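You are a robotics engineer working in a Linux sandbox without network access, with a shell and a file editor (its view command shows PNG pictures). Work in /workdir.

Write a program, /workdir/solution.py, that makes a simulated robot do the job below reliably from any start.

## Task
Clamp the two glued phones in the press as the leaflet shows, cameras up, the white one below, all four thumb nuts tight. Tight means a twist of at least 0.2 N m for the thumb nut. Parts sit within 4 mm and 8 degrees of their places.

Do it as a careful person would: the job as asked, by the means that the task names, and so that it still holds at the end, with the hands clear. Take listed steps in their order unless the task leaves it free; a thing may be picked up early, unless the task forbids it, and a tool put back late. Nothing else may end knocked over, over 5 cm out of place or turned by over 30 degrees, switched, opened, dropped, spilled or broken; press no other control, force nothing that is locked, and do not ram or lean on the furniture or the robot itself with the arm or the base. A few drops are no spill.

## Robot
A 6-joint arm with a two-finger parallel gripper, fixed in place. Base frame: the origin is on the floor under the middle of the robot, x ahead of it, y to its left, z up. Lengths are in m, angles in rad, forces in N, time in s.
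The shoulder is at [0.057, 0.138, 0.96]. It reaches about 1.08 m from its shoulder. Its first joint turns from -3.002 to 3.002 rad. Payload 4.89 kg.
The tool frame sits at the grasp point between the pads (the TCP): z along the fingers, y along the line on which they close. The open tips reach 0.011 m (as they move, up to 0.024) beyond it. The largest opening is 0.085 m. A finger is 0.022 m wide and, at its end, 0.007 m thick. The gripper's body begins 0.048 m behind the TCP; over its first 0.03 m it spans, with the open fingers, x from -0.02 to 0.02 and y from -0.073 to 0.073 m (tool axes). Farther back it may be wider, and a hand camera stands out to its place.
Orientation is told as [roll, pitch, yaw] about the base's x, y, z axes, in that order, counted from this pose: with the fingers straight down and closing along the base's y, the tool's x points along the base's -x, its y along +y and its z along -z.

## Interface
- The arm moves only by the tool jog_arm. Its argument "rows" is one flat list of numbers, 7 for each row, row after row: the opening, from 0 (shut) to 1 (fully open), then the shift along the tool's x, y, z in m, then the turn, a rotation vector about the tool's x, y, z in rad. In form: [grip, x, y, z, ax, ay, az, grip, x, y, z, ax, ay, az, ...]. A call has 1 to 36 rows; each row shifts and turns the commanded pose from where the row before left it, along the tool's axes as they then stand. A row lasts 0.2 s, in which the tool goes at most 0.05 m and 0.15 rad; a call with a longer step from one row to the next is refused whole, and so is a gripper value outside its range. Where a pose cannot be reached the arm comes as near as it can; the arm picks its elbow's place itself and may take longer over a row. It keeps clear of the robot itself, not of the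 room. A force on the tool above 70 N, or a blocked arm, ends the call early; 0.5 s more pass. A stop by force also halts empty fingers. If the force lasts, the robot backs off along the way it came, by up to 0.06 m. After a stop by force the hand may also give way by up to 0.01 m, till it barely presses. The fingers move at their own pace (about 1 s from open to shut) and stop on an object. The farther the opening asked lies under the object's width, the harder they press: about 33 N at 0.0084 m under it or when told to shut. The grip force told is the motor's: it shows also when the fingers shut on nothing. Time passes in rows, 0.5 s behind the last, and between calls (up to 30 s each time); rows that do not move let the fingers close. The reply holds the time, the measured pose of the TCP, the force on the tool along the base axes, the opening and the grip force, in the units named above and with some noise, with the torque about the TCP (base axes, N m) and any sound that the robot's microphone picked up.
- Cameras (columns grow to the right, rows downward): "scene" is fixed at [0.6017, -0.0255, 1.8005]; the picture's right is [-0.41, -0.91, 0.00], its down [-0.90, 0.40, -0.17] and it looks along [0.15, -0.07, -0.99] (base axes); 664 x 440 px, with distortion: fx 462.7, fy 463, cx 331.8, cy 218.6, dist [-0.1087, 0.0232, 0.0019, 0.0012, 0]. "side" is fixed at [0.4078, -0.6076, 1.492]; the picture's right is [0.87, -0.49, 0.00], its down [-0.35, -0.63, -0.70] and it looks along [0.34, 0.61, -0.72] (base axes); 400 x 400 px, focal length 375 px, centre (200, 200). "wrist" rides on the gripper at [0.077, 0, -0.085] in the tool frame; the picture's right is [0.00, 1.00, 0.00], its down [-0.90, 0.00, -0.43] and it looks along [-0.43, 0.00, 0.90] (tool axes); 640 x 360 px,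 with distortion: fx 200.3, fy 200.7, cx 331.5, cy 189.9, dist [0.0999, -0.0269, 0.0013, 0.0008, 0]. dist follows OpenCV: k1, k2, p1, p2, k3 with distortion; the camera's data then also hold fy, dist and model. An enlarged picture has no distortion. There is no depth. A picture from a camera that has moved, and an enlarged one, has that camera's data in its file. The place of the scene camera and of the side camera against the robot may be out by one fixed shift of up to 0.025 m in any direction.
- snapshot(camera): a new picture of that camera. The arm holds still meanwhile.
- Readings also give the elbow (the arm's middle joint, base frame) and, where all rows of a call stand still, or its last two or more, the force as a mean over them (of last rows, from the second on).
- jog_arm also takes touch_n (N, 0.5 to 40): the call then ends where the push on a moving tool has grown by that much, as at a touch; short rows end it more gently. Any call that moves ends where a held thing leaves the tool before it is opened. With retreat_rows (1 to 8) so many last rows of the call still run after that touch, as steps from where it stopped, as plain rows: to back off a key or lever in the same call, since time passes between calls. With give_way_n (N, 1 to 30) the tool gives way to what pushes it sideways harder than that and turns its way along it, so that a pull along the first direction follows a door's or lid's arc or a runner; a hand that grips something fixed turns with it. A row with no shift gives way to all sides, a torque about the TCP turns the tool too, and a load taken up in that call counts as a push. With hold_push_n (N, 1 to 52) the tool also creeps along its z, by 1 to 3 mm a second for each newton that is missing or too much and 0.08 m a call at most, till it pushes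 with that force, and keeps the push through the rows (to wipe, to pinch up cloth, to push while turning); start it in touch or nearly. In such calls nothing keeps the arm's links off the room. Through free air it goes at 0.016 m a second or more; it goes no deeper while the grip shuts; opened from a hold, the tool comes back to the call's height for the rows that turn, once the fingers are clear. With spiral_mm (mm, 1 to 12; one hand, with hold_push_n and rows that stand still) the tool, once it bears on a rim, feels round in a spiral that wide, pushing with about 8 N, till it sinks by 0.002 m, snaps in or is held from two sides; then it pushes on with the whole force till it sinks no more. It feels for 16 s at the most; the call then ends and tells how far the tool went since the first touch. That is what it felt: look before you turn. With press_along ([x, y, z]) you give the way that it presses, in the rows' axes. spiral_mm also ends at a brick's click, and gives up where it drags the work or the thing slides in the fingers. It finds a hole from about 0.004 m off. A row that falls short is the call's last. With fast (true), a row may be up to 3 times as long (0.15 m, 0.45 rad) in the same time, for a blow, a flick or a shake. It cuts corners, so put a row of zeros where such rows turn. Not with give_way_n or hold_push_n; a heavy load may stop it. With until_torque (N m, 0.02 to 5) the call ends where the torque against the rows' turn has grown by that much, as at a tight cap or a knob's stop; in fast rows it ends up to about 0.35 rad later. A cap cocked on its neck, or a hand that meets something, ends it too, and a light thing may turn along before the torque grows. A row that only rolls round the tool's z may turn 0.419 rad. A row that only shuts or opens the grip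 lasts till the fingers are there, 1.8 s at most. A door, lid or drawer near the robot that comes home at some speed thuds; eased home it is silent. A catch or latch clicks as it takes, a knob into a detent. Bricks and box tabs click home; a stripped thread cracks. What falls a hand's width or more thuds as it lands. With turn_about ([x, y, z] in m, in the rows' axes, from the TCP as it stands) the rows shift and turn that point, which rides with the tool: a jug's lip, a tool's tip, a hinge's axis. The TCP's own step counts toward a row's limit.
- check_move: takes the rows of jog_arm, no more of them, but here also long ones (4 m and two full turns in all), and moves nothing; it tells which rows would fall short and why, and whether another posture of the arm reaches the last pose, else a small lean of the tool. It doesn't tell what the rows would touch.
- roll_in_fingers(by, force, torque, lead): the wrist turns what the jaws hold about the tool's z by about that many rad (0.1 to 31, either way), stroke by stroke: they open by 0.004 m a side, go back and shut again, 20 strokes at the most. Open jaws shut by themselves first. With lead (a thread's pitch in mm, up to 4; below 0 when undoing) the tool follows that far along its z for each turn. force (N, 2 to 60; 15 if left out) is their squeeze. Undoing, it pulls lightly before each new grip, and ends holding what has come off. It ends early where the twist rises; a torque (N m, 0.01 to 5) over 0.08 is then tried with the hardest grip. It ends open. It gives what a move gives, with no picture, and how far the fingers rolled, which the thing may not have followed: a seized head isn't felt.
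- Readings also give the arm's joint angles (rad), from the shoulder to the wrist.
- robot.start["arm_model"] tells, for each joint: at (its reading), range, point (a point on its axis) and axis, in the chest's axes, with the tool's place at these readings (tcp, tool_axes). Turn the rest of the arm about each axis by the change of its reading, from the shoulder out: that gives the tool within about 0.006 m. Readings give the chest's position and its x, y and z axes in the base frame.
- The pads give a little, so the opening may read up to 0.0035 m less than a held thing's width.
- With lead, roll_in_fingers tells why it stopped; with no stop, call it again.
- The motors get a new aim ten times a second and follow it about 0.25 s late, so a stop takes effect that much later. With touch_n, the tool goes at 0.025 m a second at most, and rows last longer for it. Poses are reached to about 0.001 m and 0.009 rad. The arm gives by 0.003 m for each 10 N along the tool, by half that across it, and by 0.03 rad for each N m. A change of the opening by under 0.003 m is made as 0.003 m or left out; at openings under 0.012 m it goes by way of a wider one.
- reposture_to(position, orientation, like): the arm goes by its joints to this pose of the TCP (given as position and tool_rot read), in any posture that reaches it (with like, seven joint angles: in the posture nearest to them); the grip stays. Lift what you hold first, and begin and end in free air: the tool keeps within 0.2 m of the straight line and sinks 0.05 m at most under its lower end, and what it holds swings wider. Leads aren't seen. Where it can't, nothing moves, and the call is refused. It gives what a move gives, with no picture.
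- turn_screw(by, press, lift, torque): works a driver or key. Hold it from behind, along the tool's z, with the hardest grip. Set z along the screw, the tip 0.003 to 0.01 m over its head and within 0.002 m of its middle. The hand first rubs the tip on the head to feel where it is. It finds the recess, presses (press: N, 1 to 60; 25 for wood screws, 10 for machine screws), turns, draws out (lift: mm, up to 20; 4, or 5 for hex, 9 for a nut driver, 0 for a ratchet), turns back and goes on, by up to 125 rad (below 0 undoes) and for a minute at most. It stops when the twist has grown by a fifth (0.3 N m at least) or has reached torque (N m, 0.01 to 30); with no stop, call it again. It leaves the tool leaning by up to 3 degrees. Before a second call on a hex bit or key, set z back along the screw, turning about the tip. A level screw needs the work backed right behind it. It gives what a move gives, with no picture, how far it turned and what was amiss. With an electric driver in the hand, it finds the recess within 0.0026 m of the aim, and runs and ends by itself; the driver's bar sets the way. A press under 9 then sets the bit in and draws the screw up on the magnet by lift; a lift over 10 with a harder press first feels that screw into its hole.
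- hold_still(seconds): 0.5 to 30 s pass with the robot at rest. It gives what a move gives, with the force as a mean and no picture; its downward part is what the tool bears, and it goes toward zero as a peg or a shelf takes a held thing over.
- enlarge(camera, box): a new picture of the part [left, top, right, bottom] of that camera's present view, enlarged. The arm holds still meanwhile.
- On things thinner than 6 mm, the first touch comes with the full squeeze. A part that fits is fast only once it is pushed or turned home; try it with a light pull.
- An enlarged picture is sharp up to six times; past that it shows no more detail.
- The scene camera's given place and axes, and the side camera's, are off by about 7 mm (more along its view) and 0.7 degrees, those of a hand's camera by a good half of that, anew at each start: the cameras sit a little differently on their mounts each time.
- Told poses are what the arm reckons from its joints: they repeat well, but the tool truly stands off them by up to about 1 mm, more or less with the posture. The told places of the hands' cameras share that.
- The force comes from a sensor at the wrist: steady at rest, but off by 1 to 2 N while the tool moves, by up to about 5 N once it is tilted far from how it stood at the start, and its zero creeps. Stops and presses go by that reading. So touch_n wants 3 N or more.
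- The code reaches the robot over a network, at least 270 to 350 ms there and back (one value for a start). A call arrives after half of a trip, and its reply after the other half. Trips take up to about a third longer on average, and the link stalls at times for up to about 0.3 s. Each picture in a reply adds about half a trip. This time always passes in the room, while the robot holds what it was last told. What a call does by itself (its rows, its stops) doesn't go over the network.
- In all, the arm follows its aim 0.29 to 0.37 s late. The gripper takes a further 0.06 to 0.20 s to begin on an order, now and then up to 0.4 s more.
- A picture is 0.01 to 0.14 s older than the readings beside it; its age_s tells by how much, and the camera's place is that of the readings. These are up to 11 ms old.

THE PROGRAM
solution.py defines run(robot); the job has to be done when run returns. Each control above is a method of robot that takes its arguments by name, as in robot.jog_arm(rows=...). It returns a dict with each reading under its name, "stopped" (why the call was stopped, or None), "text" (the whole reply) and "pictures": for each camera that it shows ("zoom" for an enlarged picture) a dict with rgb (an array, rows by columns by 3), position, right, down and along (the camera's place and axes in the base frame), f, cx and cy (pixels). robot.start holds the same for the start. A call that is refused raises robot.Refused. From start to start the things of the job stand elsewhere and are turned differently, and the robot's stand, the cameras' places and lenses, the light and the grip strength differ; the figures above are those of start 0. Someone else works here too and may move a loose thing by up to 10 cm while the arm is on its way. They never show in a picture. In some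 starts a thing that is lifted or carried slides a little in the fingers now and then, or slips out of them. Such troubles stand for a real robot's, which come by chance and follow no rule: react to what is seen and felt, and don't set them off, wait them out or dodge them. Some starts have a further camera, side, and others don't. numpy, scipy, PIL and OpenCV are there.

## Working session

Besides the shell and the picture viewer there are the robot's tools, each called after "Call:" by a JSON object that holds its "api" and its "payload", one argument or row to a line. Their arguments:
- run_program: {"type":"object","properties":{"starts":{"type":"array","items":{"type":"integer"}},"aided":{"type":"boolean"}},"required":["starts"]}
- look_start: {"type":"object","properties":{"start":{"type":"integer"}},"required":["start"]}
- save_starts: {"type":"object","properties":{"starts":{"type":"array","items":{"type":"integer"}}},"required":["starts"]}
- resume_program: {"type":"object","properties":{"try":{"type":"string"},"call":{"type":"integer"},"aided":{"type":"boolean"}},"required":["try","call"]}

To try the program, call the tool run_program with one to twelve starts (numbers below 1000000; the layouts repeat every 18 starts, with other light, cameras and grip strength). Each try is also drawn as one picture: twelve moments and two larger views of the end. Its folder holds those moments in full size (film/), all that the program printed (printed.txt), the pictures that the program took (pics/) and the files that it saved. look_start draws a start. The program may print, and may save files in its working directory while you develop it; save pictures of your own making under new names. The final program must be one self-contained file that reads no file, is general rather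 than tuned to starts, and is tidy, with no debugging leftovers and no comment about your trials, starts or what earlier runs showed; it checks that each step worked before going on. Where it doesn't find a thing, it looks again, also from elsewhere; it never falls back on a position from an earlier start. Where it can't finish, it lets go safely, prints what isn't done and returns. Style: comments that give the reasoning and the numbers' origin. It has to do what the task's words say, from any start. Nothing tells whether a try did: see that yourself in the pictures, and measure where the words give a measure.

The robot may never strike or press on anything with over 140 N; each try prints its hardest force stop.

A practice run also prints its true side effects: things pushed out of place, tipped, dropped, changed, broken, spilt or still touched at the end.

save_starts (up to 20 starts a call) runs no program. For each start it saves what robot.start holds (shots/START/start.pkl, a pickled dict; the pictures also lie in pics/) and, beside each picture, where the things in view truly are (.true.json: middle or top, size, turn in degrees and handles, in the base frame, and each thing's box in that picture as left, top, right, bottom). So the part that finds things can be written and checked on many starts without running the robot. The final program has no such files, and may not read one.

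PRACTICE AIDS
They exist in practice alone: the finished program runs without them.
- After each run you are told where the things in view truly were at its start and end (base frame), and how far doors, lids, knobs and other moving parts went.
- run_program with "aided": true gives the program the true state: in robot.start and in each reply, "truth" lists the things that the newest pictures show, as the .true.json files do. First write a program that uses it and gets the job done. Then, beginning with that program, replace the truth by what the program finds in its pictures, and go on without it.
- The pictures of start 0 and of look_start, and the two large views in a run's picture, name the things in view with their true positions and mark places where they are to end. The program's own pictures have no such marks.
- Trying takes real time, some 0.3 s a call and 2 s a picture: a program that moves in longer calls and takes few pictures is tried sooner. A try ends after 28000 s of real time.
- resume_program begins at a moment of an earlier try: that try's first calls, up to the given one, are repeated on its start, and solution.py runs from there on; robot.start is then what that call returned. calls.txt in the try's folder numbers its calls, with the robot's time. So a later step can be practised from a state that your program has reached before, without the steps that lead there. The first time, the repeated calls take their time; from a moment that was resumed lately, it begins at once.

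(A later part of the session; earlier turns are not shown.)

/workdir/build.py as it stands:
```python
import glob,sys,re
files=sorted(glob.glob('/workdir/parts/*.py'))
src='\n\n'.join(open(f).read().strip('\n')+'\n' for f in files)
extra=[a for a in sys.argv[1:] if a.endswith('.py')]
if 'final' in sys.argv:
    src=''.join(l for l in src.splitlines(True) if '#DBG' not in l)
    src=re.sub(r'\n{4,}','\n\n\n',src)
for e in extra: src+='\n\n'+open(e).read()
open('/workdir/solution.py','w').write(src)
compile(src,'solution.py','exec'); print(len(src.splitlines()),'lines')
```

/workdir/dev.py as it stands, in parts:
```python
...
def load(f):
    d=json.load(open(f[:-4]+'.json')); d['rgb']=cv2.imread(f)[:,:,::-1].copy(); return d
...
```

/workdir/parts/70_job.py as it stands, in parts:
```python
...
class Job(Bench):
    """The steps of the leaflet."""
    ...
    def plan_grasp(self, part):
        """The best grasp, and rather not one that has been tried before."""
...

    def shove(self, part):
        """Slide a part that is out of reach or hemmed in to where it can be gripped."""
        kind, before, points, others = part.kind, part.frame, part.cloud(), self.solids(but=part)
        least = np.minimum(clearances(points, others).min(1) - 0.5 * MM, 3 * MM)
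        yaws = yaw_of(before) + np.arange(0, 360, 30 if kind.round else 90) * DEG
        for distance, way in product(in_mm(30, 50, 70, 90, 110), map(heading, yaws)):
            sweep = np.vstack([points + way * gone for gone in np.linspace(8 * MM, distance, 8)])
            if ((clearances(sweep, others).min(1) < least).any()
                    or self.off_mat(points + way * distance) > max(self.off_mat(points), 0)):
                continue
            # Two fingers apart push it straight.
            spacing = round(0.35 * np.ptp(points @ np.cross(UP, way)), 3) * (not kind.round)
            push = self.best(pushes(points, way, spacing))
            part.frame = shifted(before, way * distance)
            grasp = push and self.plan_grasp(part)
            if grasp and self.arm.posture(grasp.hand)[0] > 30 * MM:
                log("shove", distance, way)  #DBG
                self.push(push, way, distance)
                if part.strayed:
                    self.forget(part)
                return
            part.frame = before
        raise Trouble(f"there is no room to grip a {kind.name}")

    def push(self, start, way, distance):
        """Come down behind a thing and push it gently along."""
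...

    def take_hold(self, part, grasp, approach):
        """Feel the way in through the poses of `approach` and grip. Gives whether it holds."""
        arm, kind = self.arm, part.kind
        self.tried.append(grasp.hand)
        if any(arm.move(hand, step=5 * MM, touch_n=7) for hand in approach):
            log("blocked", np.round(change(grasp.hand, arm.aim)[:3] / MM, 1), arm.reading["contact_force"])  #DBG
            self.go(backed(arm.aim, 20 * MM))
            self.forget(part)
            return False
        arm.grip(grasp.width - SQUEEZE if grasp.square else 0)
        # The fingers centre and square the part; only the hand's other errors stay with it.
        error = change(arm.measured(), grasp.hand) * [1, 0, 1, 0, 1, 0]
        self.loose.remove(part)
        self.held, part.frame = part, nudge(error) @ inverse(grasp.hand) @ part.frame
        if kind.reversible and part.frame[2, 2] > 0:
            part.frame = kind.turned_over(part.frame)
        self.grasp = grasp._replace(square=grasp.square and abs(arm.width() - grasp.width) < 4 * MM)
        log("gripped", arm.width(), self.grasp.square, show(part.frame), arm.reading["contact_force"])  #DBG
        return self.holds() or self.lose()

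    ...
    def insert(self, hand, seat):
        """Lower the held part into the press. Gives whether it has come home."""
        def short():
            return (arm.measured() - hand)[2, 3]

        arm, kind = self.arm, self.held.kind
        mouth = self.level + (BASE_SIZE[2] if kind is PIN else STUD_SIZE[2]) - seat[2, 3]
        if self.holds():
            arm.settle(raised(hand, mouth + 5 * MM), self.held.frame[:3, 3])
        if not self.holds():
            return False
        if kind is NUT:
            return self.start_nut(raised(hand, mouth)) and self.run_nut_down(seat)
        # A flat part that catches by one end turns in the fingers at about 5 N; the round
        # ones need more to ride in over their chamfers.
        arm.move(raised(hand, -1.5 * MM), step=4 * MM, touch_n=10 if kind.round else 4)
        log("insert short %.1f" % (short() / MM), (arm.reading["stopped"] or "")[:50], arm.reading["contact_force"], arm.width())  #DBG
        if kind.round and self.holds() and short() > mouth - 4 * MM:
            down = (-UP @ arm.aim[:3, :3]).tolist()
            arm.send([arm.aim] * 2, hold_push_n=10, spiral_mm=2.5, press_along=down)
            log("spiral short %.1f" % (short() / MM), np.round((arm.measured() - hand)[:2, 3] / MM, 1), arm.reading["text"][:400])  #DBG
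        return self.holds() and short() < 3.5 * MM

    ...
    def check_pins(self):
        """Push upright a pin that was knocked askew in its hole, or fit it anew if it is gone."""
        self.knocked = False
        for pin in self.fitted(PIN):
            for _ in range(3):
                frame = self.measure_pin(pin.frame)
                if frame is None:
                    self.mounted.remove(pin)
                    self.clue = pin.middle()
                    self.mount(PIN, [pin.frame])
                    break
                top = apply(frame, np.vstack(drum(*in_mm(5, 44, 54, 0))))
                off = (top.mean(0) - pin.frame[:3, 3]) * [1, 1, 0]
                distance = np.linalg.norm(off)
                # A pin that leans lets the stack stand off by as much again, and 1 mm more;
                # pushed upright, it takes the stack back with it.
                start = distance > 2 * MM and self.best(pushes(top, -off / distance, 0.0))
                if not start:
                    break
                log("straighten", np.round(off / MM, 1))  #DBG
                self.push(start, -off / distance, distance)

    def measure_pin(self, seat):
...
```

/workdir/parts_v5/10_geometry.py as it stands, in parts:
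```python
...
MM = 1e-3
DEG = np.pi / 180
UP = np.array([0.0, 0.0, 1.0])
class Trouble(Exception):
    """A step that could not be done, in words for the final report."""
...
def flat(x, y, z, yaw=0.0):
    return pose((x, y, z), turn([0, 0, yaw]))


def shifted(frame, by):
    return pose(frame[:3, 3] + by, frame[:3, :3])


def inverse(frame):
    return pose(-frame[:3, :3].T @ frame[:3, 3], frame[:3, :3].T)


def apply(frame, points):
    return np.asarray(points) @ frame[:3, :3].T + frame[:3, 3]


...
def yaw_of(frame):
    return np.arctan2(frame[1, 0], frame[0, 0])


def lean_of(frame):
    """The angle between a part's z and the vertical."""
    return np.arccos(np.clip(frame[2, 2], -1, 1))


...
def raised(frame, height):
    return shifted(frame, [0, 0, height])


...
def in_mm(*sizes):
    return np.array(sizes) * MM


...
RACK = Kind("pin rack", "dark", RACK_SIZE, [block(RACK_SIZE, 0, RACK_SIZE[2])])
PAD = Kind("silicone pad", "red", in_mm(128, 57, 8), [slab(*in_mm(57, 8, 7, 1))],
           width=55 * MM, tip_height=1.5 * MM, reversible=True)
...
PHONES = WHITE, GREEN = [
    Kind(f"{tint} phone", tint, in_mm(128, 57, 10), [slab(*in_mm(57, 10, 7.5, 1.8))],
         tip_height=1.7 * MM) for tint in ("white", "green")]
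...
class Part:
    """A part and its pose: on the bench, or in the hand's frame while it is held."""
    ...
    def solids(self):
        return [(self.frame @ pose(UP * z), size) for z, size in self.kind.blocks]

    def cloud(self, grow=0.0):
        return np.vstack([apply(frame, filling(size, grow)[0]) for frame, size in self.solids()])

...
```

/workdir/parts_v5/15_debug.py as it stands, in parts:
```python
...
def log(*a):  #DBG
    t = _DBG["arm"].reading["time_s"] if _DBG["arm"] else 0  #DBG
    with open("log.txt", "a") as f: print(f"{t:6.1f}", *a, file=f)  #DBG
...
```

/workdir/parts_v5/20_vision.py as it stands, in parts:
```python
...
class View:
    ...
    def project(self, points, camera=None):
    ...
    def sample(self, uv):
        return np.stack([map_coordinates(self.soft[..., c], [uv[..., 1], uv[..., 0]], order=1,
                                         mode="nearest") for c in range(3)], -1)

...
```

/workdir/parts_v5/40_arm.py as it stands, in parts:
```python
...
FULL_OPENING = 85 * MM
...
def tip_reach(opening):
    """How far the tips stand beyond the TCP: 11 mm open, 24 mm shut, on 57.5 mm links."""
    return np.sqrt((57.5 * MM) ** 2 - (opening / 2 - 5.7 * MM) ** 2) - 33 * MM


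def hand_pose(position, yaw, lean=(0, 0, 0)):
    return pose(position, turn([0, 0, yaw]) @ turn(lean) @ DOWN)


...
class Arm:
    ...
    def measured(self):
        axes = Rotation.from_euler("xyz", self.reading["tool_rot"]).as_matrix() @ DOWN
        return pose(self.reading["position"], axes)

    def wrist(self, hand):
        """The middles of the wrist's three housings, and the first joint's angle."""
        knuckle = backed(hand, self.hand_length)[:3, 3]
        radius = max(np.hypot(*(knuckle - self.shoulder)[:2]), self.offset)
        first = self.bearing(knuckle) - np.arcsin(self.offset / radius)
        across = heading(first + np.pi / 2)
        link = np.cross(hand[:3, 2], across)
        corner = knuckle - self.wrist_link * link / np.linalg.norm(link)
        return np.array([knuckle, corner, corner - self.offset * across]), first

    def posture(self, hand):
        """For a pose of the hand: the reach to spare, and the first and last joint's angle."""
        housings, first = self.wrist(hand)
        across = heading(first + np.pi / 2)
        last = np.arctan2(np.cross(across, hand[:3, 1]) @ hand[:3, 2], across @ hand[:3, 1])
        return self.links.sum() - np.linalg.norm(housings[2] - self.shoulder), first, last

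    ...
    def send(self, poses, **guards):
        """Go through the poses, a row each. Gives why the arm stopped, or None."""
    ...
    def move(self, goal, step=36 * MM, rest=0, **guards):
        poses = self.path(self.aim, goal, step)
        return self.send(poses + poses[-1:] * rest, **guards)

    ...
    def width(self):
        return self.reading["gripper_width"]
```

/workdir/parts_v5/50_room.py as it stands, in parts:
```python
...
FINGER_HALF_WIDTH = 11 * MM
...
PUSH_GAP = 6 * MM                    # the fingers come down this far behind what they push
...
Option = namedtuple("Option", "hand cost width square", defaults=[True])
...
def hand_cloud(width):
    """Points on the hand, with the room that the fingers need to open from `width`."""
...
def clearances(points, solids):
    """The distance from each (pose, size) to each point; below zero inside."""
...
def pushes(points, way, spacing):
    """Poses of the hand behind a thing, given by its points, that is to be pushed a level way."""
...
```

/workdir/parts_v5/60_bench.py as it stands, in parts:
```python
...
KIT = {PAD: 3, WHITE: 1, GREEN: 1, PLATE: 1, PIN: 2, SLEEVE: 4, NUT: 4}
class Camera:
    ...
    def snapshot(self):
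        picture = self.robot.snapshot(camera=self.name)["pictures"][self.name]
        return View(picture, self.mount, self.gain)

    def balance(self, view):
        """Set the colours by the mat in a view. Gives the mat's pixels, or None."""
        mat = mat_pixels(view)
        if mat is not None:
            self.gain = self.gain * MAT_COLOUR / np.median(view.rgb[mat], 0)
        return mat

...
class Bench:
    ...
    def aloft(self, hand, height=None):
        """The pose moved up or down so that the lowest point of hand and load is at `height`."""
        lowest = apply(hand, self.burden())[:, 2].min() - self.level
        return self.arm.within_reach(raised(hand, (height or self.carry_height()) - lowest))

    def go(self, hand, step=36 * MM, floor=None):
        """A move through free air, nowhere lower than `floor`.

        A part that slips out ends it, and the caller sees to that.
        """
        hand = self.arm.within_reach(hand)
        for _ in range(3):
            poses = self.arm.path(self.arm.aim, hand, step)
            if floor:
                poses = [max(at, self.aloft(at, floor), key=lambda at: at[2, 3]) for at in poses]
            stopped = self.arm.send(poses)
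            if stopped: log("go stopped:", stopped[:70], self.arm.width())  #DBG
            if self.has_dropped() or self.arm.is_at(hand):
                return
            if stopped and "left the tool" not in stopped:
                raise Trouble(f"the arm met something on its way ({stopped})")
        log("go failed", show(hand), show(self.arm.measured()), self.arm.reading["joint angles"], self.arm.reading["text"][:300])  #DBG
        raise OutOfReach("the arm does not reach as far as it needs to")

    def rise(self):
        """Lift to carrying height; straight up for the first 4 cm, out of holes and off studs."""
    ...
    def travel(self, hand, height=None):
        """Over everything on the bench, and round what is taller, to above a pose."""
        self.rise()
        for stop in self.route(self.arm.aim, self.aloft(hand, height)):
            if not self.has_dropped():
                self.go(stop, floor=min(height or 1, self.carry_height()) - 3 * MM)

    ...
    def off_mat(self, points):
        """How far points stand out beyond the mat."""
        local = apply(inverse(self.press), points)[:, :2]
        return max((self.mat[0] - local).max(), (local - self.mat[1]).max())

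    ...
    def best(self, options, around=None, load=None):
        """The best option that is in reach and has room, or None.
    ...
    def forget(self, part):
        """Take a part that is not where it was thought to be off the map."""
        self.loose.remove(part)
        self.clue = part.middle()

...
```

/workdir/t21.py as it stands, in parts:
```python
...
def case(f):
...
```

```bash
cd /workdir && cat dev.py | head -20; cat > t41.py <<'EOF'
from t21 import *
ims=[]
for f in ('runs/033_start55/s028.pkl','runs/033_start55/s029.pkl'):
    d,kind,views,b=case(f)
    for v in views:
        cam=apply(inverse(b.press),v.camera[:3,3])/MM
        # ortho strip at bench level: u -560..-400, v -40..60
        us=np.arange(-560,-400,0.25); vs=np.arange(-30,50,0.5)
        P=apply(b.press,np.array([[u,w,0] for w in vs for u in us])*MM)
        uv=v.project(P); g=v.sample(uv).reshape(len(vs),len(us),3)
        ok=((uv>0)&(uv<np.array(v.rgb.shape[1::-1]))).all(1).reshape(len(vs),len(us))
        g[~ok]=0
        im=np.clip(g*1.5,0,255).astype(np.uint8)[:,:,::-1].copy()
        for u in range(-560,-400,20):
            cv2.line(im,(int((u+560)*4),0),(int((u+560)*4),8),(0,255,0),1); cv2.putText(im,str(u),(int((u+560)*4)+2,20),0,.4,(0,255,0))
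        cv2.putText(im,'cam %.0f %.0f %.0f'%tuple(cam),(5,150),0,.5,(0,255,255))
        ims.append(im)
cv2.imwrite('v/wall.png',np.hstack([np.vstack(ims[:5]),np.vstack(ims[5:10])]))
EOF
python3 t41.py
```

```text
import glob,json,cv2,numpy as np
src=''.join(open(f).read() for f in sorted(glob.glob('/workdir/parts/*.py')))
exec(compile(src,'solution','exec'))
def load(f):
    d=json.load(open(f[:-4]+'.json')); d['rgb']=cv2.imread(f)[:,:,::-1].copy(); return d
def draw(view,items,sc=1):
    im=cv2.resize(view.rgb[:,:,::-1].astype(np.uint8),None,fx=sc,fy=sc,interpolation=cv2.INTER_CUBIC)
    c=cv2.resize(view.clear,None,fx=sc,fy=sc,interpolation=cv2.INTER_NEAREST)
    im[c==0,1]=np.minimum(im[c==0,1].astype(int)+40,255)
    for kind,fr,txt in items:
        P,N=contour(view,kind,fr);uv=(view.project(apply(fr,P))+.5)*sc-.5
        for u in uv: cv2.circle(im,(int(round(u[0])),int(round(u[1]))),1 if sc>1 else 0,(255,0,255),-1)
        if txt: cv2.putText(im,txt,tuple(int(a) for a in np.clip(uv.mean(0),10,2000)),0,.45,(0,255,255),1)
    return im
def tile(ims,cols):
    h=max(i.shape[0] for i in ims);w=max(i.shape[1] for i in ims)
    M=np.zeros(((len(ims)+cols-1)//cols*h,cols*w,3),np.uint8)
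    for k,i in enumerate(ims): M[k//cols*h:k//cols*h+i.shape[0],k%cols*w:k%cols*w+i.shape[1]]=i
    return M
```

View /workdir/v/wall.png

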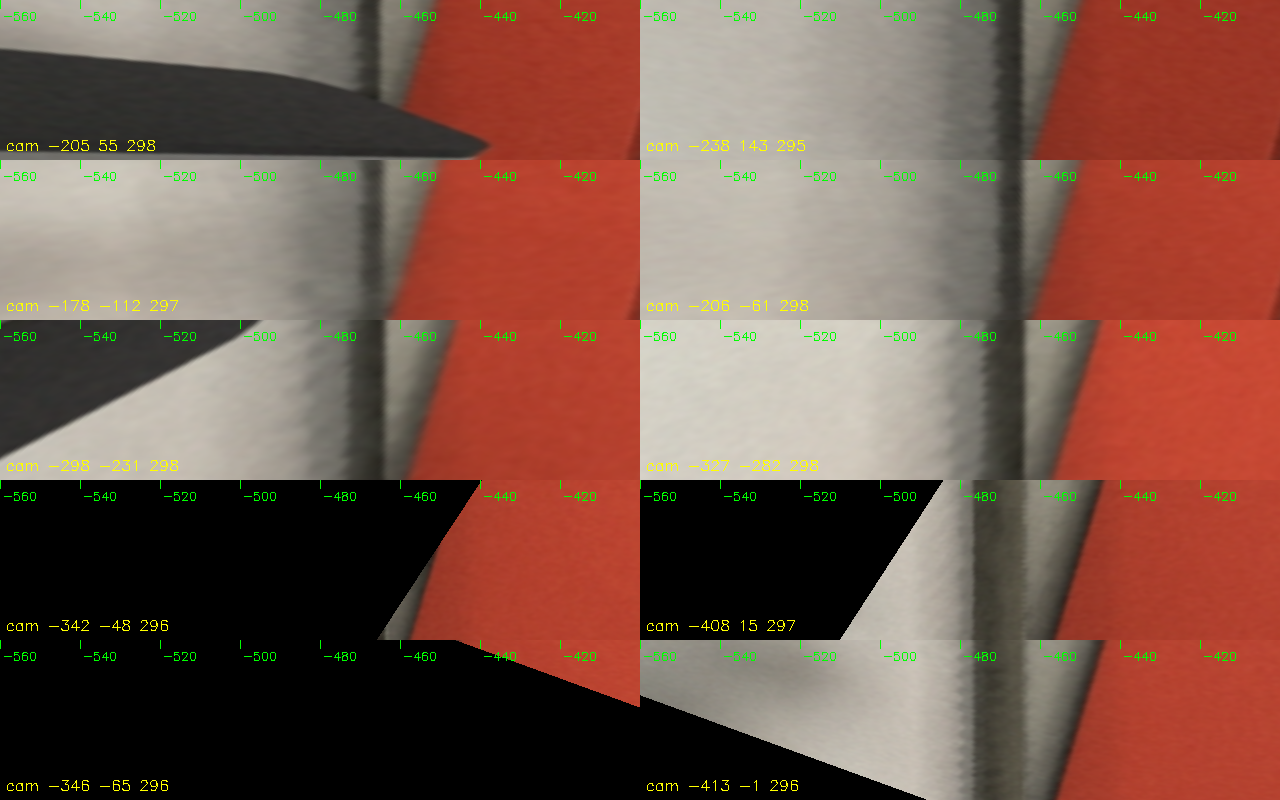

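```bash
cd /workdir && nproc && cat > mkstate.py <<'EOF'
# writes a practice harness head that restores the job's map from a search dump
import sys,pickle,numpy as np
from t21 import *
d,kind,views,b=case(sys.argv[1])
L=lambda a:'np.array(%r)'%np.round(a,6).tolist()
P=lambda p:'Part(_KN[%r], %s, %r)'%(p.kind.name,L(p.frame),bool(p.strayed))
print(f'''_KN={{k.name:k for k in [*KIT,RACK]}}
def restore(robot):
    robot.start["pictures"]={{c:robot.snapshot(camera=c)["pictures"][c] for c in ("scene","wrist")}}
    job=Job(robot); job.arm.opening=min(job.arm.width(),FULL_OPENING)
    job.press={L(b.press)}; job.level=job.press[2,3]; job.mat={L(b.mat)}
    job.surroundings=[{", ".join("(%s,%s)"%(L(f),L(s)) for f,s in b.surroundings)}]
    job.rack={P(b.rack)}
    job.loose=[{", ".join(map(P,b.loose))}]
    job.mounted=[{", ".join(map(P,b.mounted))}]
    job.wrist.mount={L(inverse(views[0].told)@views[0].camera)}
    job.wrist.balance(job.wrist.snapshot()); job.scene.balance(job.scene.snapshot())
    return job
def truth_of(job,word,near):
    t=job.robot.snapshot(camera="wrist").get("truth") or []
    t=[x for x in t if word in str(x.get("name"))]
    if not t: return None
    x=min(t,key=lambda x:np.linalg.norm(np.array(x["centre"])-near))
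    return np.round(apply(inverse(job.press),x["centre"])/MM,1).tolist(),x["yaw"],x.get("tilt")
''')
EOF
python3 mkstate.py runs/033_start55/s029.pkl > xstate55.py && cat xstate55.py > xdrag.py && cat >> xdrag.py <<'EOF'
def run(robot):
    job=restore(robot); arm=job.arm
    spot=apply(job.press,in_mm(-410,10,8))
    way=job.press[:3,0]
    for force in (2,5,10,20):
        job.rise(); arm.opening=0.0
        opts=[]
        for yaw in (0,np.pi):
            for tilt in np.arange(-20,21,5)*DEG:
                h=hand_pose((0,0,0),yaw_of(job.press)+yaw,(0,tilt,0))
                c=apply(h,hand_cloud(0.0)); low=c[c[:,2]<c[:,2].min()+1e-4].mean(0)
                opts.append(Option(shifted(h,spot-low),10*abs(tilt),0.0))
        o=job.best(opts)
        job.travel(o.hand); job.go(raised(o.hand,20*MM))
        t0=truth_of(job,"pad",spot)
        arm.move(raised(o.hand,-5*MM),step=3*MM,touch_n=3.5)
        log("touch",np.round((arm.measured()-o.hand)[:3,3]/MM,1),arm.reading["contact_force"])
        down=(-UP@arm.aim[:3,:3]).tolist()
        arm.send([arm.aim]*5,hold_push_n=force,press_along=down)
        log("pressed",np.round((arm.measured()-o.hand)[:3,3]/MM,1),arm.reading["contact_force"])
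        arm.move(shifted(arm.aim,way*15*MM),step=2*MM,hold_push_n=force,press_along=down)
        log("dragged",np.round((arm.measured()-o.hand)[:3,3]/MM,1),arm.reading["contact_force"],arm.reading["stopped"])
        job.go(raised(arm.aim,25*MM))
        t1=truth_of(job,"pad",spot)
        print(force,t0,t1)
        spot=apply(job.press,in_mm(t1[0][0]+10,t1[0][1],8))
    print(open("log.txt").read())
EOF
python3 build.py xdrag.py
```

```text
2
2238 lines
```

Call:
{"api": "resume_program", "payload": {
  "try": "033_start55",
  "call": 160,
  "aided": true
}}

```text
start 55: the program crashed; ended at 325 s after 8 calls; force stops 0; side effects: none; picture: runs/034_start55/film.png
truly, at the start (base frame, m): silicone pad middle [0.611, 0.192, 0.734], turned 180.0 degrees; glued phone middle [0.624, -0.224, 0.735], turned -94.0 degrees; silicone pad middle [0.727, 0.151, 0.734], turned -93.0 degrees; glued phone middle [0.72, -0.251, 0.735], turned 97.0 degrees; silicone pad middle [0.737, 0.325, 0.734], turned -172.0 degrees; press plate middle [0.851, -0.264, 0.746], turned -69.0 degrees; stop pin middle [0.895, 0.195, 0.761], turned -90.0 degrees; stop pin middle [0.895, 0.155, 0.761], turned -90.0 degrees; buffer sleeve middle [0.822, 0.132, 0.737], turned 92.0 degrees; buffer sleeve middle [0.582, -0.072, 0.737], turned -141.0 degrees; buffer sleeve middle [0.864, 0.099, 0.737], turned 16.0 degrees; buffer sleeve middle [0.644, 0.122, 0.737], turned 96.0 degrees; thumb nut middle [0.652, -0.009, 0.737], turned 46.0 degrees; thumb nut middle [0.581, 0.27, 0.737], turned 10.0 degrees; thumb nut middle [0.583, 0.066, 0.737], turned -137.0 degrees; thumb nut middle [0.686, -0.115, 0.737], turned -90.0 degrees
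truly, at the end (base frame, m): silicone pad middle [0.79, -0.029, 0.752], turned 90.0 degrees; glued phone middle [0.79, -0.03, 0.761], turned -90.0 degrees; silicone pad middle [0.79, -0.029, 0.77], turned -90.0 degrees; glued phone middle [0.79, -0.029, 0.779], turned -90.0 degrees; silicone pad middle [0.8, 0.391, 0.734], turned -171.0 degrees; press plate middle [0.851, -0.264, 0.746], turned -69.0 degrees; stop pin middle [0.79, -0.099, 0.763], turned -100.0 degrees; stop pin middle [0.79, 0.04, 0.763], turned -89.0 degrees; buffer sleeve middle [0.822, 0.132, 0.737], turned 92.0 degrees; buffer sleeve middle [0.582, -0.072, 0.737], turned -141.0 degrees; buffer sleeve middle [0.864, 0.099, 0.737], turned 16.0 degrees; buffer sleeve middle [0.644, 0.122, 0.737], turned 96.0 degrees; thumb nut middle [0.652, -0.009, 0.737], turned 46.0 degrees; thumb nut middle [0.581, 0.27, 0.737], turned 10.0 degrees; thumb nut middle [0.583, 0.066, 0.737], turned -137.0 degrees; thumb nut middle [0.686, -0.115, 0.737], turned -90.0 degrees
Traceback (most recent call last):
  File "solution.py", line 2225, in run
    job.travel(o.hand); job.go(raised(o.hand,20*MM))
    ~~~~~~~~~~^^^^^^^^
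  File "solution.py", line 1287, in travel
    self.go(stop, floor=min(height or 1, self.carry_height()) - 3 * MM)
    ~~~~~~~^^^^^^^^^^^^^^^^^^^^^^^^^^^^^^^^^^^^^^^^^^^^^^^^^^^^^^^^^^^^
  File "solution.py", line 1271, in go
    raise OutOfReach("the arm does not reach as far as it needs to")
<run_path>.OutOfReach: the arm does not reach as far as it needs to
```

```bash
cd /workdir && cut -c1-900 runs/034_start55/log.txt; cat runs/034_start55/calls.txt | tail -9
```

```text
 310.3   best of 18 (0.0s) cost 2.6/18.9 gap 33.8 yaw/lean 90.0 [  0. -15.   0.] spare 0.121 j6 -1.32 w 0.0 True
 324.8 go failed [799.5 384.8 867.2] [-119.2  119.3   15.7] [799.7 384.9 876.9] [-118.7  119.6   15.8] [0.243, 0.873, 0.0, 1.035, 1.974, 1.314, -1.312] time_s: 324.8
position: [0.7997, 0.3849, 0.8769]
tool_rot: [0.0, -0.265, 1.564]
contact_force: [0.4, 0.8, 0.5]
moment: [-0.13, 0.07, 0.0]
gripper_width: 0.0
gripper_force: 26.9
joint angles: [0.243, 0.873, 0.0, 1.035, 1.974, 1.314, -1.312]
elbow: [0.3741, 0.085, 1.233]
joints allow a turn about the 
160 310.3 s jog_arm
161 310.6 s snapshot
162 311.2 s snapshot
163 311.7 s snapshot
164 312.3 s snapshot
165 314.6 s jog_arm
166 322.1 s jog_arm
167 323.4 s jog_arm
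168 324.8 s jog_arm
```

View /workdir/runs/034_start55/film.png

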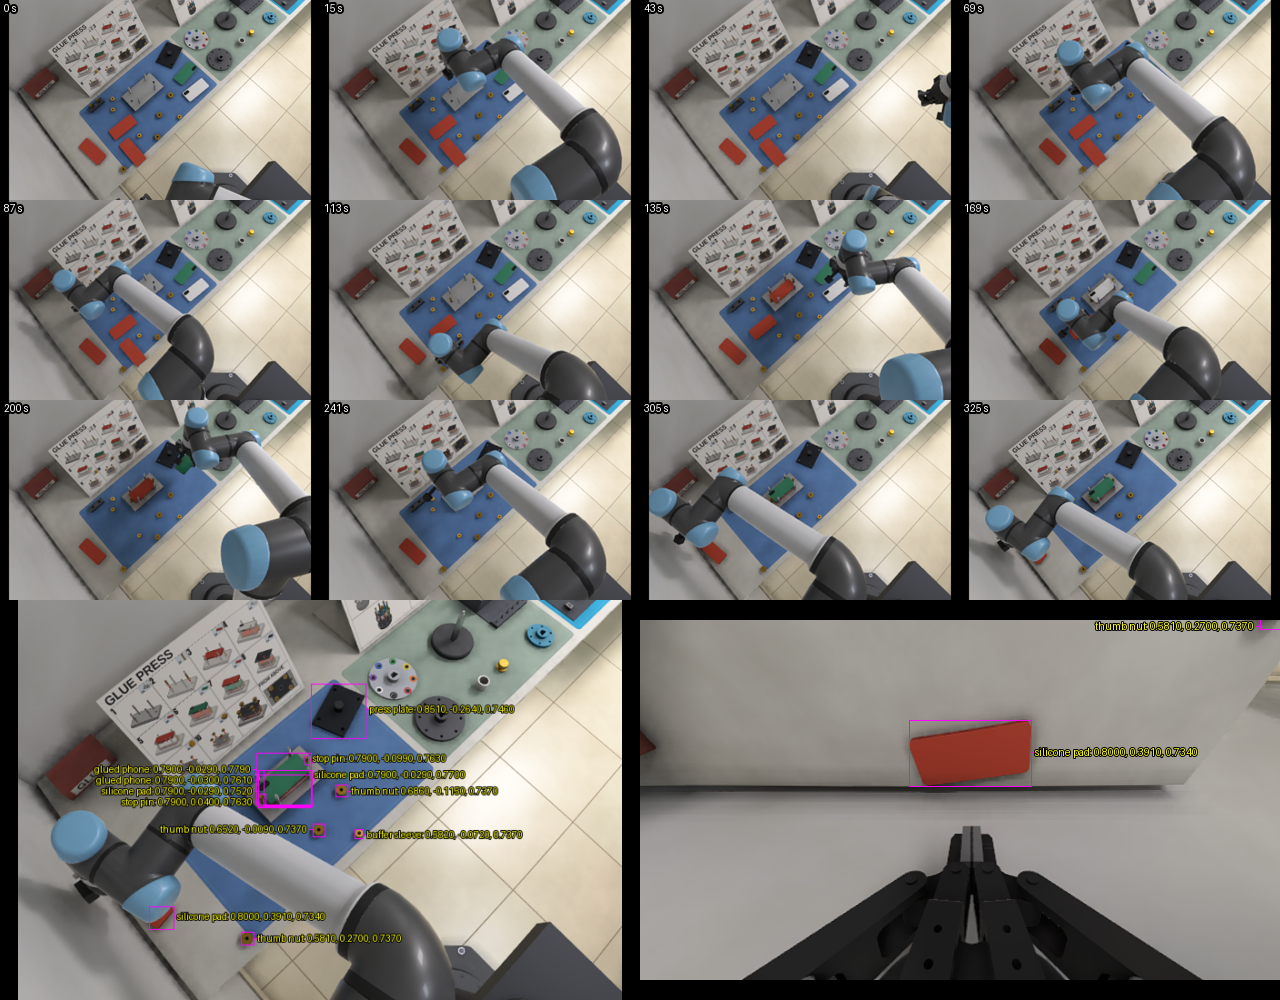

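```bash
cd /workdir && python3 - <<'EOF'
p='parts/60_bench.py'
s=open(p).read()
old='''                poses = [max(at, self.aloft(at, floor), key=lambda at: at[2, 3]) for at in poses]
'''
new='''                poses[:-1] = [max(at, self.aloft(at, floor), key=lambda at: at[2, 3])
                              for at in poses[:-1]]
'''
assert old in s
s=s.replace(old,new)
old='''"""A move through free air, nowhere lower than `floor`.'''
new='''"""A move through free air, on a way that is nowhere lower than `floor`.'''
assert old in s
s=s.replace(old,new)
open(p,'w').write(s)
EOF
python3 build.py xdrag.py
```

```text
2239 lines
```

Call:
{"api": "resume_program", "payload": {
  "try": "033_start55",
  "call": 160,
  "aided": true
}}

```text
start 55: the program ran to its end; ended at 381 s after 42 calls; force stops 0; side effects: none; picture: runs/035_start55/film.png
truly, at the start (base frame, m): silicone pad middle [0.611, 0.192, 0.734], turned 180.0 degrees; glued phone middle [0.624, -0.224, 0.735], turned -94.0 degrees; silicone pad middle [0.727, 0.151, 0.734], turned -93.0 degrees; glued phone middle [0.72, -0.251, 0.735], turned 97.0 degrees; silicone pad middle [0.737, 0.325, 0.734], turned -172.0 degrees; press plate middle [0.851, -0.264, 0.746], turned -69.0 degrees; stop pin middle [0.895, 0.195, 0.761], turned -90.0 degrees; stop pin middle [0.895, 0.155, 0.761], turned -90.0 degrees; buffer sleeve middle [0.822, 0.132, 0.737], turned 92.0 degrees; buffer sleeve middle [0.582, -0.072, 0.737], turned -141.0 degrees; buffer sleeve middle [0.864, 0.099, 0.737], turned 16.0 degrees; buffer sleeve middle [0.644, 0.122, 0.737], turned 96.0 degrees; thumb nut middle [0.652, -0.009, 0.737], turned 46.0 degrees; thumb nut middle [0.581, 0.27, 0.737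], turned 10.0 degrees; thumb nut middle [0.583, 0.066, 0.737], turned -137.0 degrees; thumb nut middle [0.686, -0.115, 0.737], turned -90.0 degrees
truly, at the end (base frame, m): silicone pad middle [0.79, -0.029, 0.752], turned 90.0 degrees; glued phone middle [0.79, -0.03, 0.761], turned -90.0 degrees; silicone pad middle [0.79, -0.029, 0.77], turned -90.0 degrees; glued phone middle [0.79, -0.029, 0.779], turned -90.0 degrees; silicone pad middle [0.801, 0.352, 0.734], turned -169.0 degrees; press plate middle [0.851, -0.264, 0.746], turned -69.0 degrees; stop pin middle [0.79, -0.099, 0.763], turned -100.0 degrees; stop pin middle [0.79, 0.04, 0.763], turned -89.0 degrees; buffer sleeve middle [0.822, 0.132, 0.737], turned 92.0 degrees; buffer sleeve middle [0.582, -0.072, 0.737], turned -141.0 degrees; buffer sleeve middle [0.864, 0.099, 0.737], turned 16.0 degrees; buffer sleeve middle [0.644, 0.122, 0.737], turned 96.0 degrees; thumb nut middle [0.652, -0.009, 0.737], turned 46.0 degrees; thumb nut middle [0.581, 0.27, 0.737], turned 10.0 degrees; thumb nut middle [0.583, 0.066, 0.737], turned -137.0 degrees; thumb nut middle [0.686, -0.115, 0.737], turned -90.0 degrees
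2 ([-420.6, 10.5, 5.4], -171.0, 0) ([-414.6, 10.5, 5.4], -171.0, 0)
5 ([-414.6, 10.5, 5.4], -171.0, 0) ([-402.6, 10.5, 5.4], -171.0, 0)
10 ([-402.6, 10.5, 5.4], -171.0, 0) ([-390.6, 11.6, 5.4], -171.0, 0)
20 ([-390.6, 11.6, 5.4], -171.0, 0) ([-381.6, 11.6, 5.4], -169.0, 0)
 310.3   best of 18 (0.0s) cost 2.6/18.9 gap 33.8 yaw/lean 90.0 [  0. -15.   0.] spare 0.121 j6 -1.32 w 0.0 True
 327.1 touch [ 0.4  0.7 -0.2] [0.9, 1.2, 2.1]
 329.1 pressed [ 0.4  0.7 -0.2] [0.3, 1.1, 3.6]
 331.8 dragged [  0.3 -13.7  -0.1] [0.2, 3.4, 3.0] None
 335.8   best of 18 (0.0s) cost 2.6/16.5 gap 39.2 yaw/lean 90.0 [  0. -15.   0.] spare 0.123 j6 -1.32 w 0.0 True
 342.3 touch [ 0.2  0.2 -0.1] [1.2, 0.7, 1.7]
 344.3 pressed [ 0.2  0.2 -0.1] [0.0, 0.5, 4.9]
 346.9 dragged [ -0.1 -12.6  -0.2] [-0.1, 5.0, 6.0] None
 350.9   best of 18 (0.0s) cost 2.6/14.1 gap 51.2 yaw/lean 90.0 [  0. -15.   0.] spare 0.127 j6 -1.34 w 0.0 True
 357.1 touch [-0.1  1.  -0.1] [0.8, 1.2, 1.7]
 359.1 pressed [-0.2  1.  -0.3] [-2.3, 0.5, 10.8]
 361.7 dragged [  0.9 -12.3  -0.2] [1.0, 8.0, 10.3] None
 366.7   best of 18 (0.0s) cost 2.6/11.9 gap 60.7 yaw/lean 90.0 [  0. -15.   0.] spare 0.131 j6 -1.36 w 0.0 True
 373.1 touch [-0.6  0.2 -0.3] [0.8, 0.9, 1.6]
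 375.2 pressed [-0.7  0.2 -0.7] [-5.2, 0.0, 20.1]
 377.8 dragged [ 0.9 -9.5 -0.5] [2.2, 12.2, 19.3] None
```

```bash
cd /workdir && python3 - <<'EOF'
p='parts/50_room.py'
s=open(p).read()
s+='''

def drags(part):
    """Poses of the shut fingers on top of a pad or phone that lies flat."""
    if part.kind not in (PAD, *PHONES) or lean_of(part.frame) > 1 * DEG:
        return
    for x, y, yaw, tilt in product(in_mm(0, -20, 20, -40, 40), in_mm(0, -12, 12),
                                   np.arange(4) * np.pi / 2, np.arange(-45, 46, 15) * DEG):
        hand = hand_pose((0, 0, 0), yaw_of(part.frame) + yaw, (0, tilt, 0))
        # Leaning fingers touch with the lower edge of their tips.
        edge = -FINGER_HALF_WIDTH * np.sign(round(hand[2, 0], 3))
        spot = apply(part.frame, [x, y, part.kind.size[2]]) - apply(hand, [edge, 0, tip_reach(0)])
        yield Option(shifted(hand, spot), 10 * abs(tilt) + np.hypot(x, y) / (10 * MM), 0.0)
'''
open(p,'w').write(s)

p='parts/70_job.py'
s=open(p).read()
a=s.index('    def shove(self, part):'); b=s.index('    def take_hold(')
new='''    def shove(self, part):
        """Slide a part that is out of reach or hemmed in to where it can be gripped."""
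        before, points = part.frame, part.cloud()
        for way, distance in self.free_ways(part):
            # Two fingers apart push it straight.
            spacing = round(0.35 * np.ptp(points @ np.cross(UP, way)), 3) * (not part.kind.round)
            start = self.best(pushes(points, way, spacing))
            if start and self.has_room(part, way * distance):
                log("shove", distance, way)  #DBG
                self.push(start, way, distance)
                break
        else:
            start = self.best(drags(part), around=part)
            way, distance = start and next(
                (pair for pair in self.free_ways(part) if self.has_room(part, np.multiply(*pair))),
                None) or (None, None)
            if way is None:
                raise Trouble(f"there is no room to grip a {part.kind.name}")
            log("drag", distance, way)  #DBG
            self.drag(start, way, distance)
        part.frame = shifted(before, way * distance)
        if part.strayed:
            self.forget(part)

'''
EOF
grep -n "def shove" -A 34 parts/70_job.py | head -5; grep -n "class Part" -A 75 parts/30_finding.py parts/10_geometry.py | cut -d- -f2- | head -100
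```

```text
198:    def shove(self, part):
199-        """Slide a part that is out of reach or hemmed in to where it can be gripped."""
200-        kind, before, points, others = part.kind, part.frame, part.cloud(), self.solids(but=part)
201-        least = np.minimum(clearances(points, others).min(1) - 0.5 * MM, 3 * MM)
202-        yaws = yaw_of(before) + np.arange(0, 360, 30 if kind.round else 90) * DEG
parts/10_geometry.py:216:class Part:
217-    """A part and its pose: on the bench, or in the hand's frame while it is held."""
218-
219-    def __init__(self, kind, frame, strayed=False):
220-        self.kind = kind
221-        self.frame = frame
222-        self.strayed = strayed           # found by a search: it may lie anyhow
223-        self.lens_evidence = 0.0
224-
225-    def middle(self):
226-        return apply(self.frame, self.kind.middle)
227-
228-    def outline(self):
229-        return apply(self.frame, np.vstack(self.kind.pieces))
230-
231-    def solids(self):
232-        return [(self.frame @ pose(UP * z), size) for z, size in self.kind.blocks]
233-
234-    def cloud(self, grow=0.0):
235-        return np.vstack([apply(frame, filling(size, grow)[0]) for frame, size in self.solids()])
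236-
237-    def note_lens(self, view, hand=np.eye(4)):
238-        """Turn a phone's frame end for end if its lens is seen at the other end."""
239-        if self.kind in PHONES:
240-            # Glare can whiten the lens in one view, so all views count together.
241-            self.lens_evidence += lens_end(view, hand @ self.frame)
242-            if self.lens_evidence < 0:
243-                self.frame = self.frame @ flat(0, 0, 0, np.pi)
244-                self.lens_evidence *= -1
```

```bash
cd /workdir && python3 - <<'EOF'
p='parts/70_job.py'
s=open(p).read()
a=s.index('    def shove(self, part):'); b=s.index('    def take_hold(')
new='''    def shove(self, part):
        """Slide a part that is out of reach or hemmed in to where it can be gripped.

        It is pushed from behind or, where no finger fits there, dragged by its top.
        """
        before, points = part.frame, part.cloud()
        on_top = self.best(drags(part), around=part)
        for slide, (way, distance) in product((self.push, self.drag), self.free_ways(part)):
            # Two fingers apart push it straight.
            spacing = round(0.35 * np.ptp(points @ np.cross(UP, way)), 3) * (not part.kind.round)
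            start = self.best(pushes(points, way, spacing)) if slide == self.push else on_top
            part.frame = shifted(before, way * distance)
            grasp = start and self.plan_grasp(part)
            if grasp and self.arm.posture(grasp.hand)[0] > 30 * MM:
                log("shove", slide.__name__, distance, way)  #DBG
                self.stand_over(start)
                slide(start.hand, way, distance)
                if part.strayed:
                    self.forget(part)
                return
            part.frame = before
        raise Trouble(f"there is no room to grip a {part.kind.name}")

    def free_ways(self, part):
        """How a part can slide without meeting anything or straying farther off the mat."""
        points, others = part.cloud(), self.solids(but=part)
        least = np.minimum(clearances(points, others).min(1) - 0.5 * MM, 3 * MM)
        yaws = yaw_of(part.frame) + np.arange(0, 360, 30 if part.kind.round else 90) * DEG
        for distance, way in product(in_mm(30, 50, 70, 90, 110), map(heading, yaws)):
            sweep = np.vstack([points + way * gone for gone in np.linspace(8 * MM, distance, 8)])
            if ((clearances(sweep, others).min(1) >= least).all()
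                    and self.off_mat(points + way * distance) <= max(self.off_mat(points), 0)):
                yield way, distance

    def stand_over(self, option):
        self.rise()
        self.arm.opening = option.width
        self.travel(option.hand)
        self.go(raised(option.hand, 38 * MM))

    def push(self, start, way, distance):
        """Come down behind a thing and push it gently along."""
        if not self.arm.move(start, step=5 * MM, touch_n=7):
            self.arm.move(shifted(start, way * (distance + PUSH_GAP)), step=5 * MM, touch_n=12)
        log("shoved", self.arm.reading["stopped"], self.arm.reading["contact_force"])  #DBG
        self.go(shifted(self.arm.aim, -5 * MM * way))

    def drag(self, start, way, distance):
        """Press on a flat part and draw it along: it clings more to the fingers than the bench."""
        arm = self.arm
        if arm.move(raised(start, -4 * MM), step=4 * MM, touch_n=4):
            arm.move(shifted(arm.aim, way * distance), step=3 * MM,
                     hold_push_n=7, press_along=arm.downward())
        log("shoved", arm.reading["stopped"], arm.reading["contact_force"], np.round((arm.measured() - start)[:3, 3] / MM, 1))  #DBG
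        self.go(raised(arm.aim, 10 * MM))

'''
s=s[:a]+new+s[b:]
old='''                self.push(start, -off / distance, distance)
'''
new='''                self.stand_over(start)
                self.push(start.hand, -off / distance, distance)
'''
assert old in s; s=s.replace(old,new)
old='''            down = (-UP @ arm.aim[:3, :3]).tolist()
            arm.send([arm.aim] * 2, hold_push_n=10, spiral_mm=2.5, press_along=down)
'''
new='''            arm.send([arm.aim] * 2, hold_push_n=10, spiral_mm=2.5, press_along=arm.downward())
'''
assert old in s; s=s.replace(old,new)
open(p,'w').write(s)
p='parts/40_arm.py'
s=open(p).read()
old='''    def wrist(self, hand):
'''
new='''    def downward(self):
        """The way down in the tool's axes."""
        return (-UP @ self.aim[:3, :3]).tolist()

    def wrist(self, hand):
'''
assert old in s; s=s.replace(old,new)
open(p,'w').write(s)
EOF
python3 -c "
import json; d=json.load(open('shots/1/pics/000_scene.true.json')); print(d if len(str(d))<900 else str(d)[:900])"; ls shots/1 shots/1/pics; grep -n "RACK" parts/10_geometry.py; grep -h " leaflet\| mat \| press \[" runs/021_start55/log.txt
```

```text
{'time_s': 0.0, 'things': [{'name': 'silicone pad', 'centre': [0.611, 0.192, 0.734], 'size': [0.128, 0.057, 0.008], 'yaw': 180.0, 'tilt': 0, 'foot_top_z': [0.73, 0.738], 'box': [227, 214, 253, 269]}, {'name': 'glued phone', 'centre': [0.624, -0.224, 0.735], 'size': [0.128, 0.057, 0.01], 'yaw': -94.0, 'tilt': 0, 'foot_top_z': [0.73, 0.74], 'box': [389, 219, 445, 247]}, {'name': 'silicone pad', 'centre': [0.727, 0.151, 0.734], 'size': [0.128, 0.057, 0.008], 'yaw': -93.0, 'tilt': 0, 'foot_top_z': [0.73, 0.738], 'box': [230, 179, 286, 206]}, {'name': 'glued phone', 'centre': [0.72, -0.252, 0.735], 'size': [0.128, 0.057, 0.01], 'yaw':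 97.0, 'tilt': 0, 'foot_top_z': [0.73, 0.74], 'box': [399, 178, 455, 207]}, {'name': 'silicone pad', 'centre': [0.737, 0.325, 0.734], 'size': [0.128, 0.057, 0.008], 'yaw': -173.0, 'tilt': 0, 'foot_top_z': [0.73, 0.738], 'box': [172, 163, 201, 217]}, {'name': 'pre
shots/1:
pics
start.pkl

shots/1/pics:
000_scene.json
000_scene.png
000_scene.true.json
000_side.json
000_side.png
000_side.true.json
000_wrist.json
000_wrist.png
000_wrist.true.json
182:RACK_SIZE = in_mm(80, 28, 18)
183:RACK_HOLES = in_mm((-20, 0, 4), (20, 0, 4))
191:RACK = Kind("pin rack", "dark", RACK_SIZE, [block(RACK_SIZE, 0, RACK_SIZE[2])])
  36.5 press [789.1 -29.5 728.7] [ -0.  -0. -90.] mount [ 0.6  3.1 -5.4] [-0.1 -0.1 -0.2] scene [  6.8 -14.7  19.7] [0.  0.  0.2]
  43.1 mat [-294. -219.  294.  135.]
  43.1 leaflet 0.53 [  8.3 177.3   5.9] [-0.6  0.   3.4]
```

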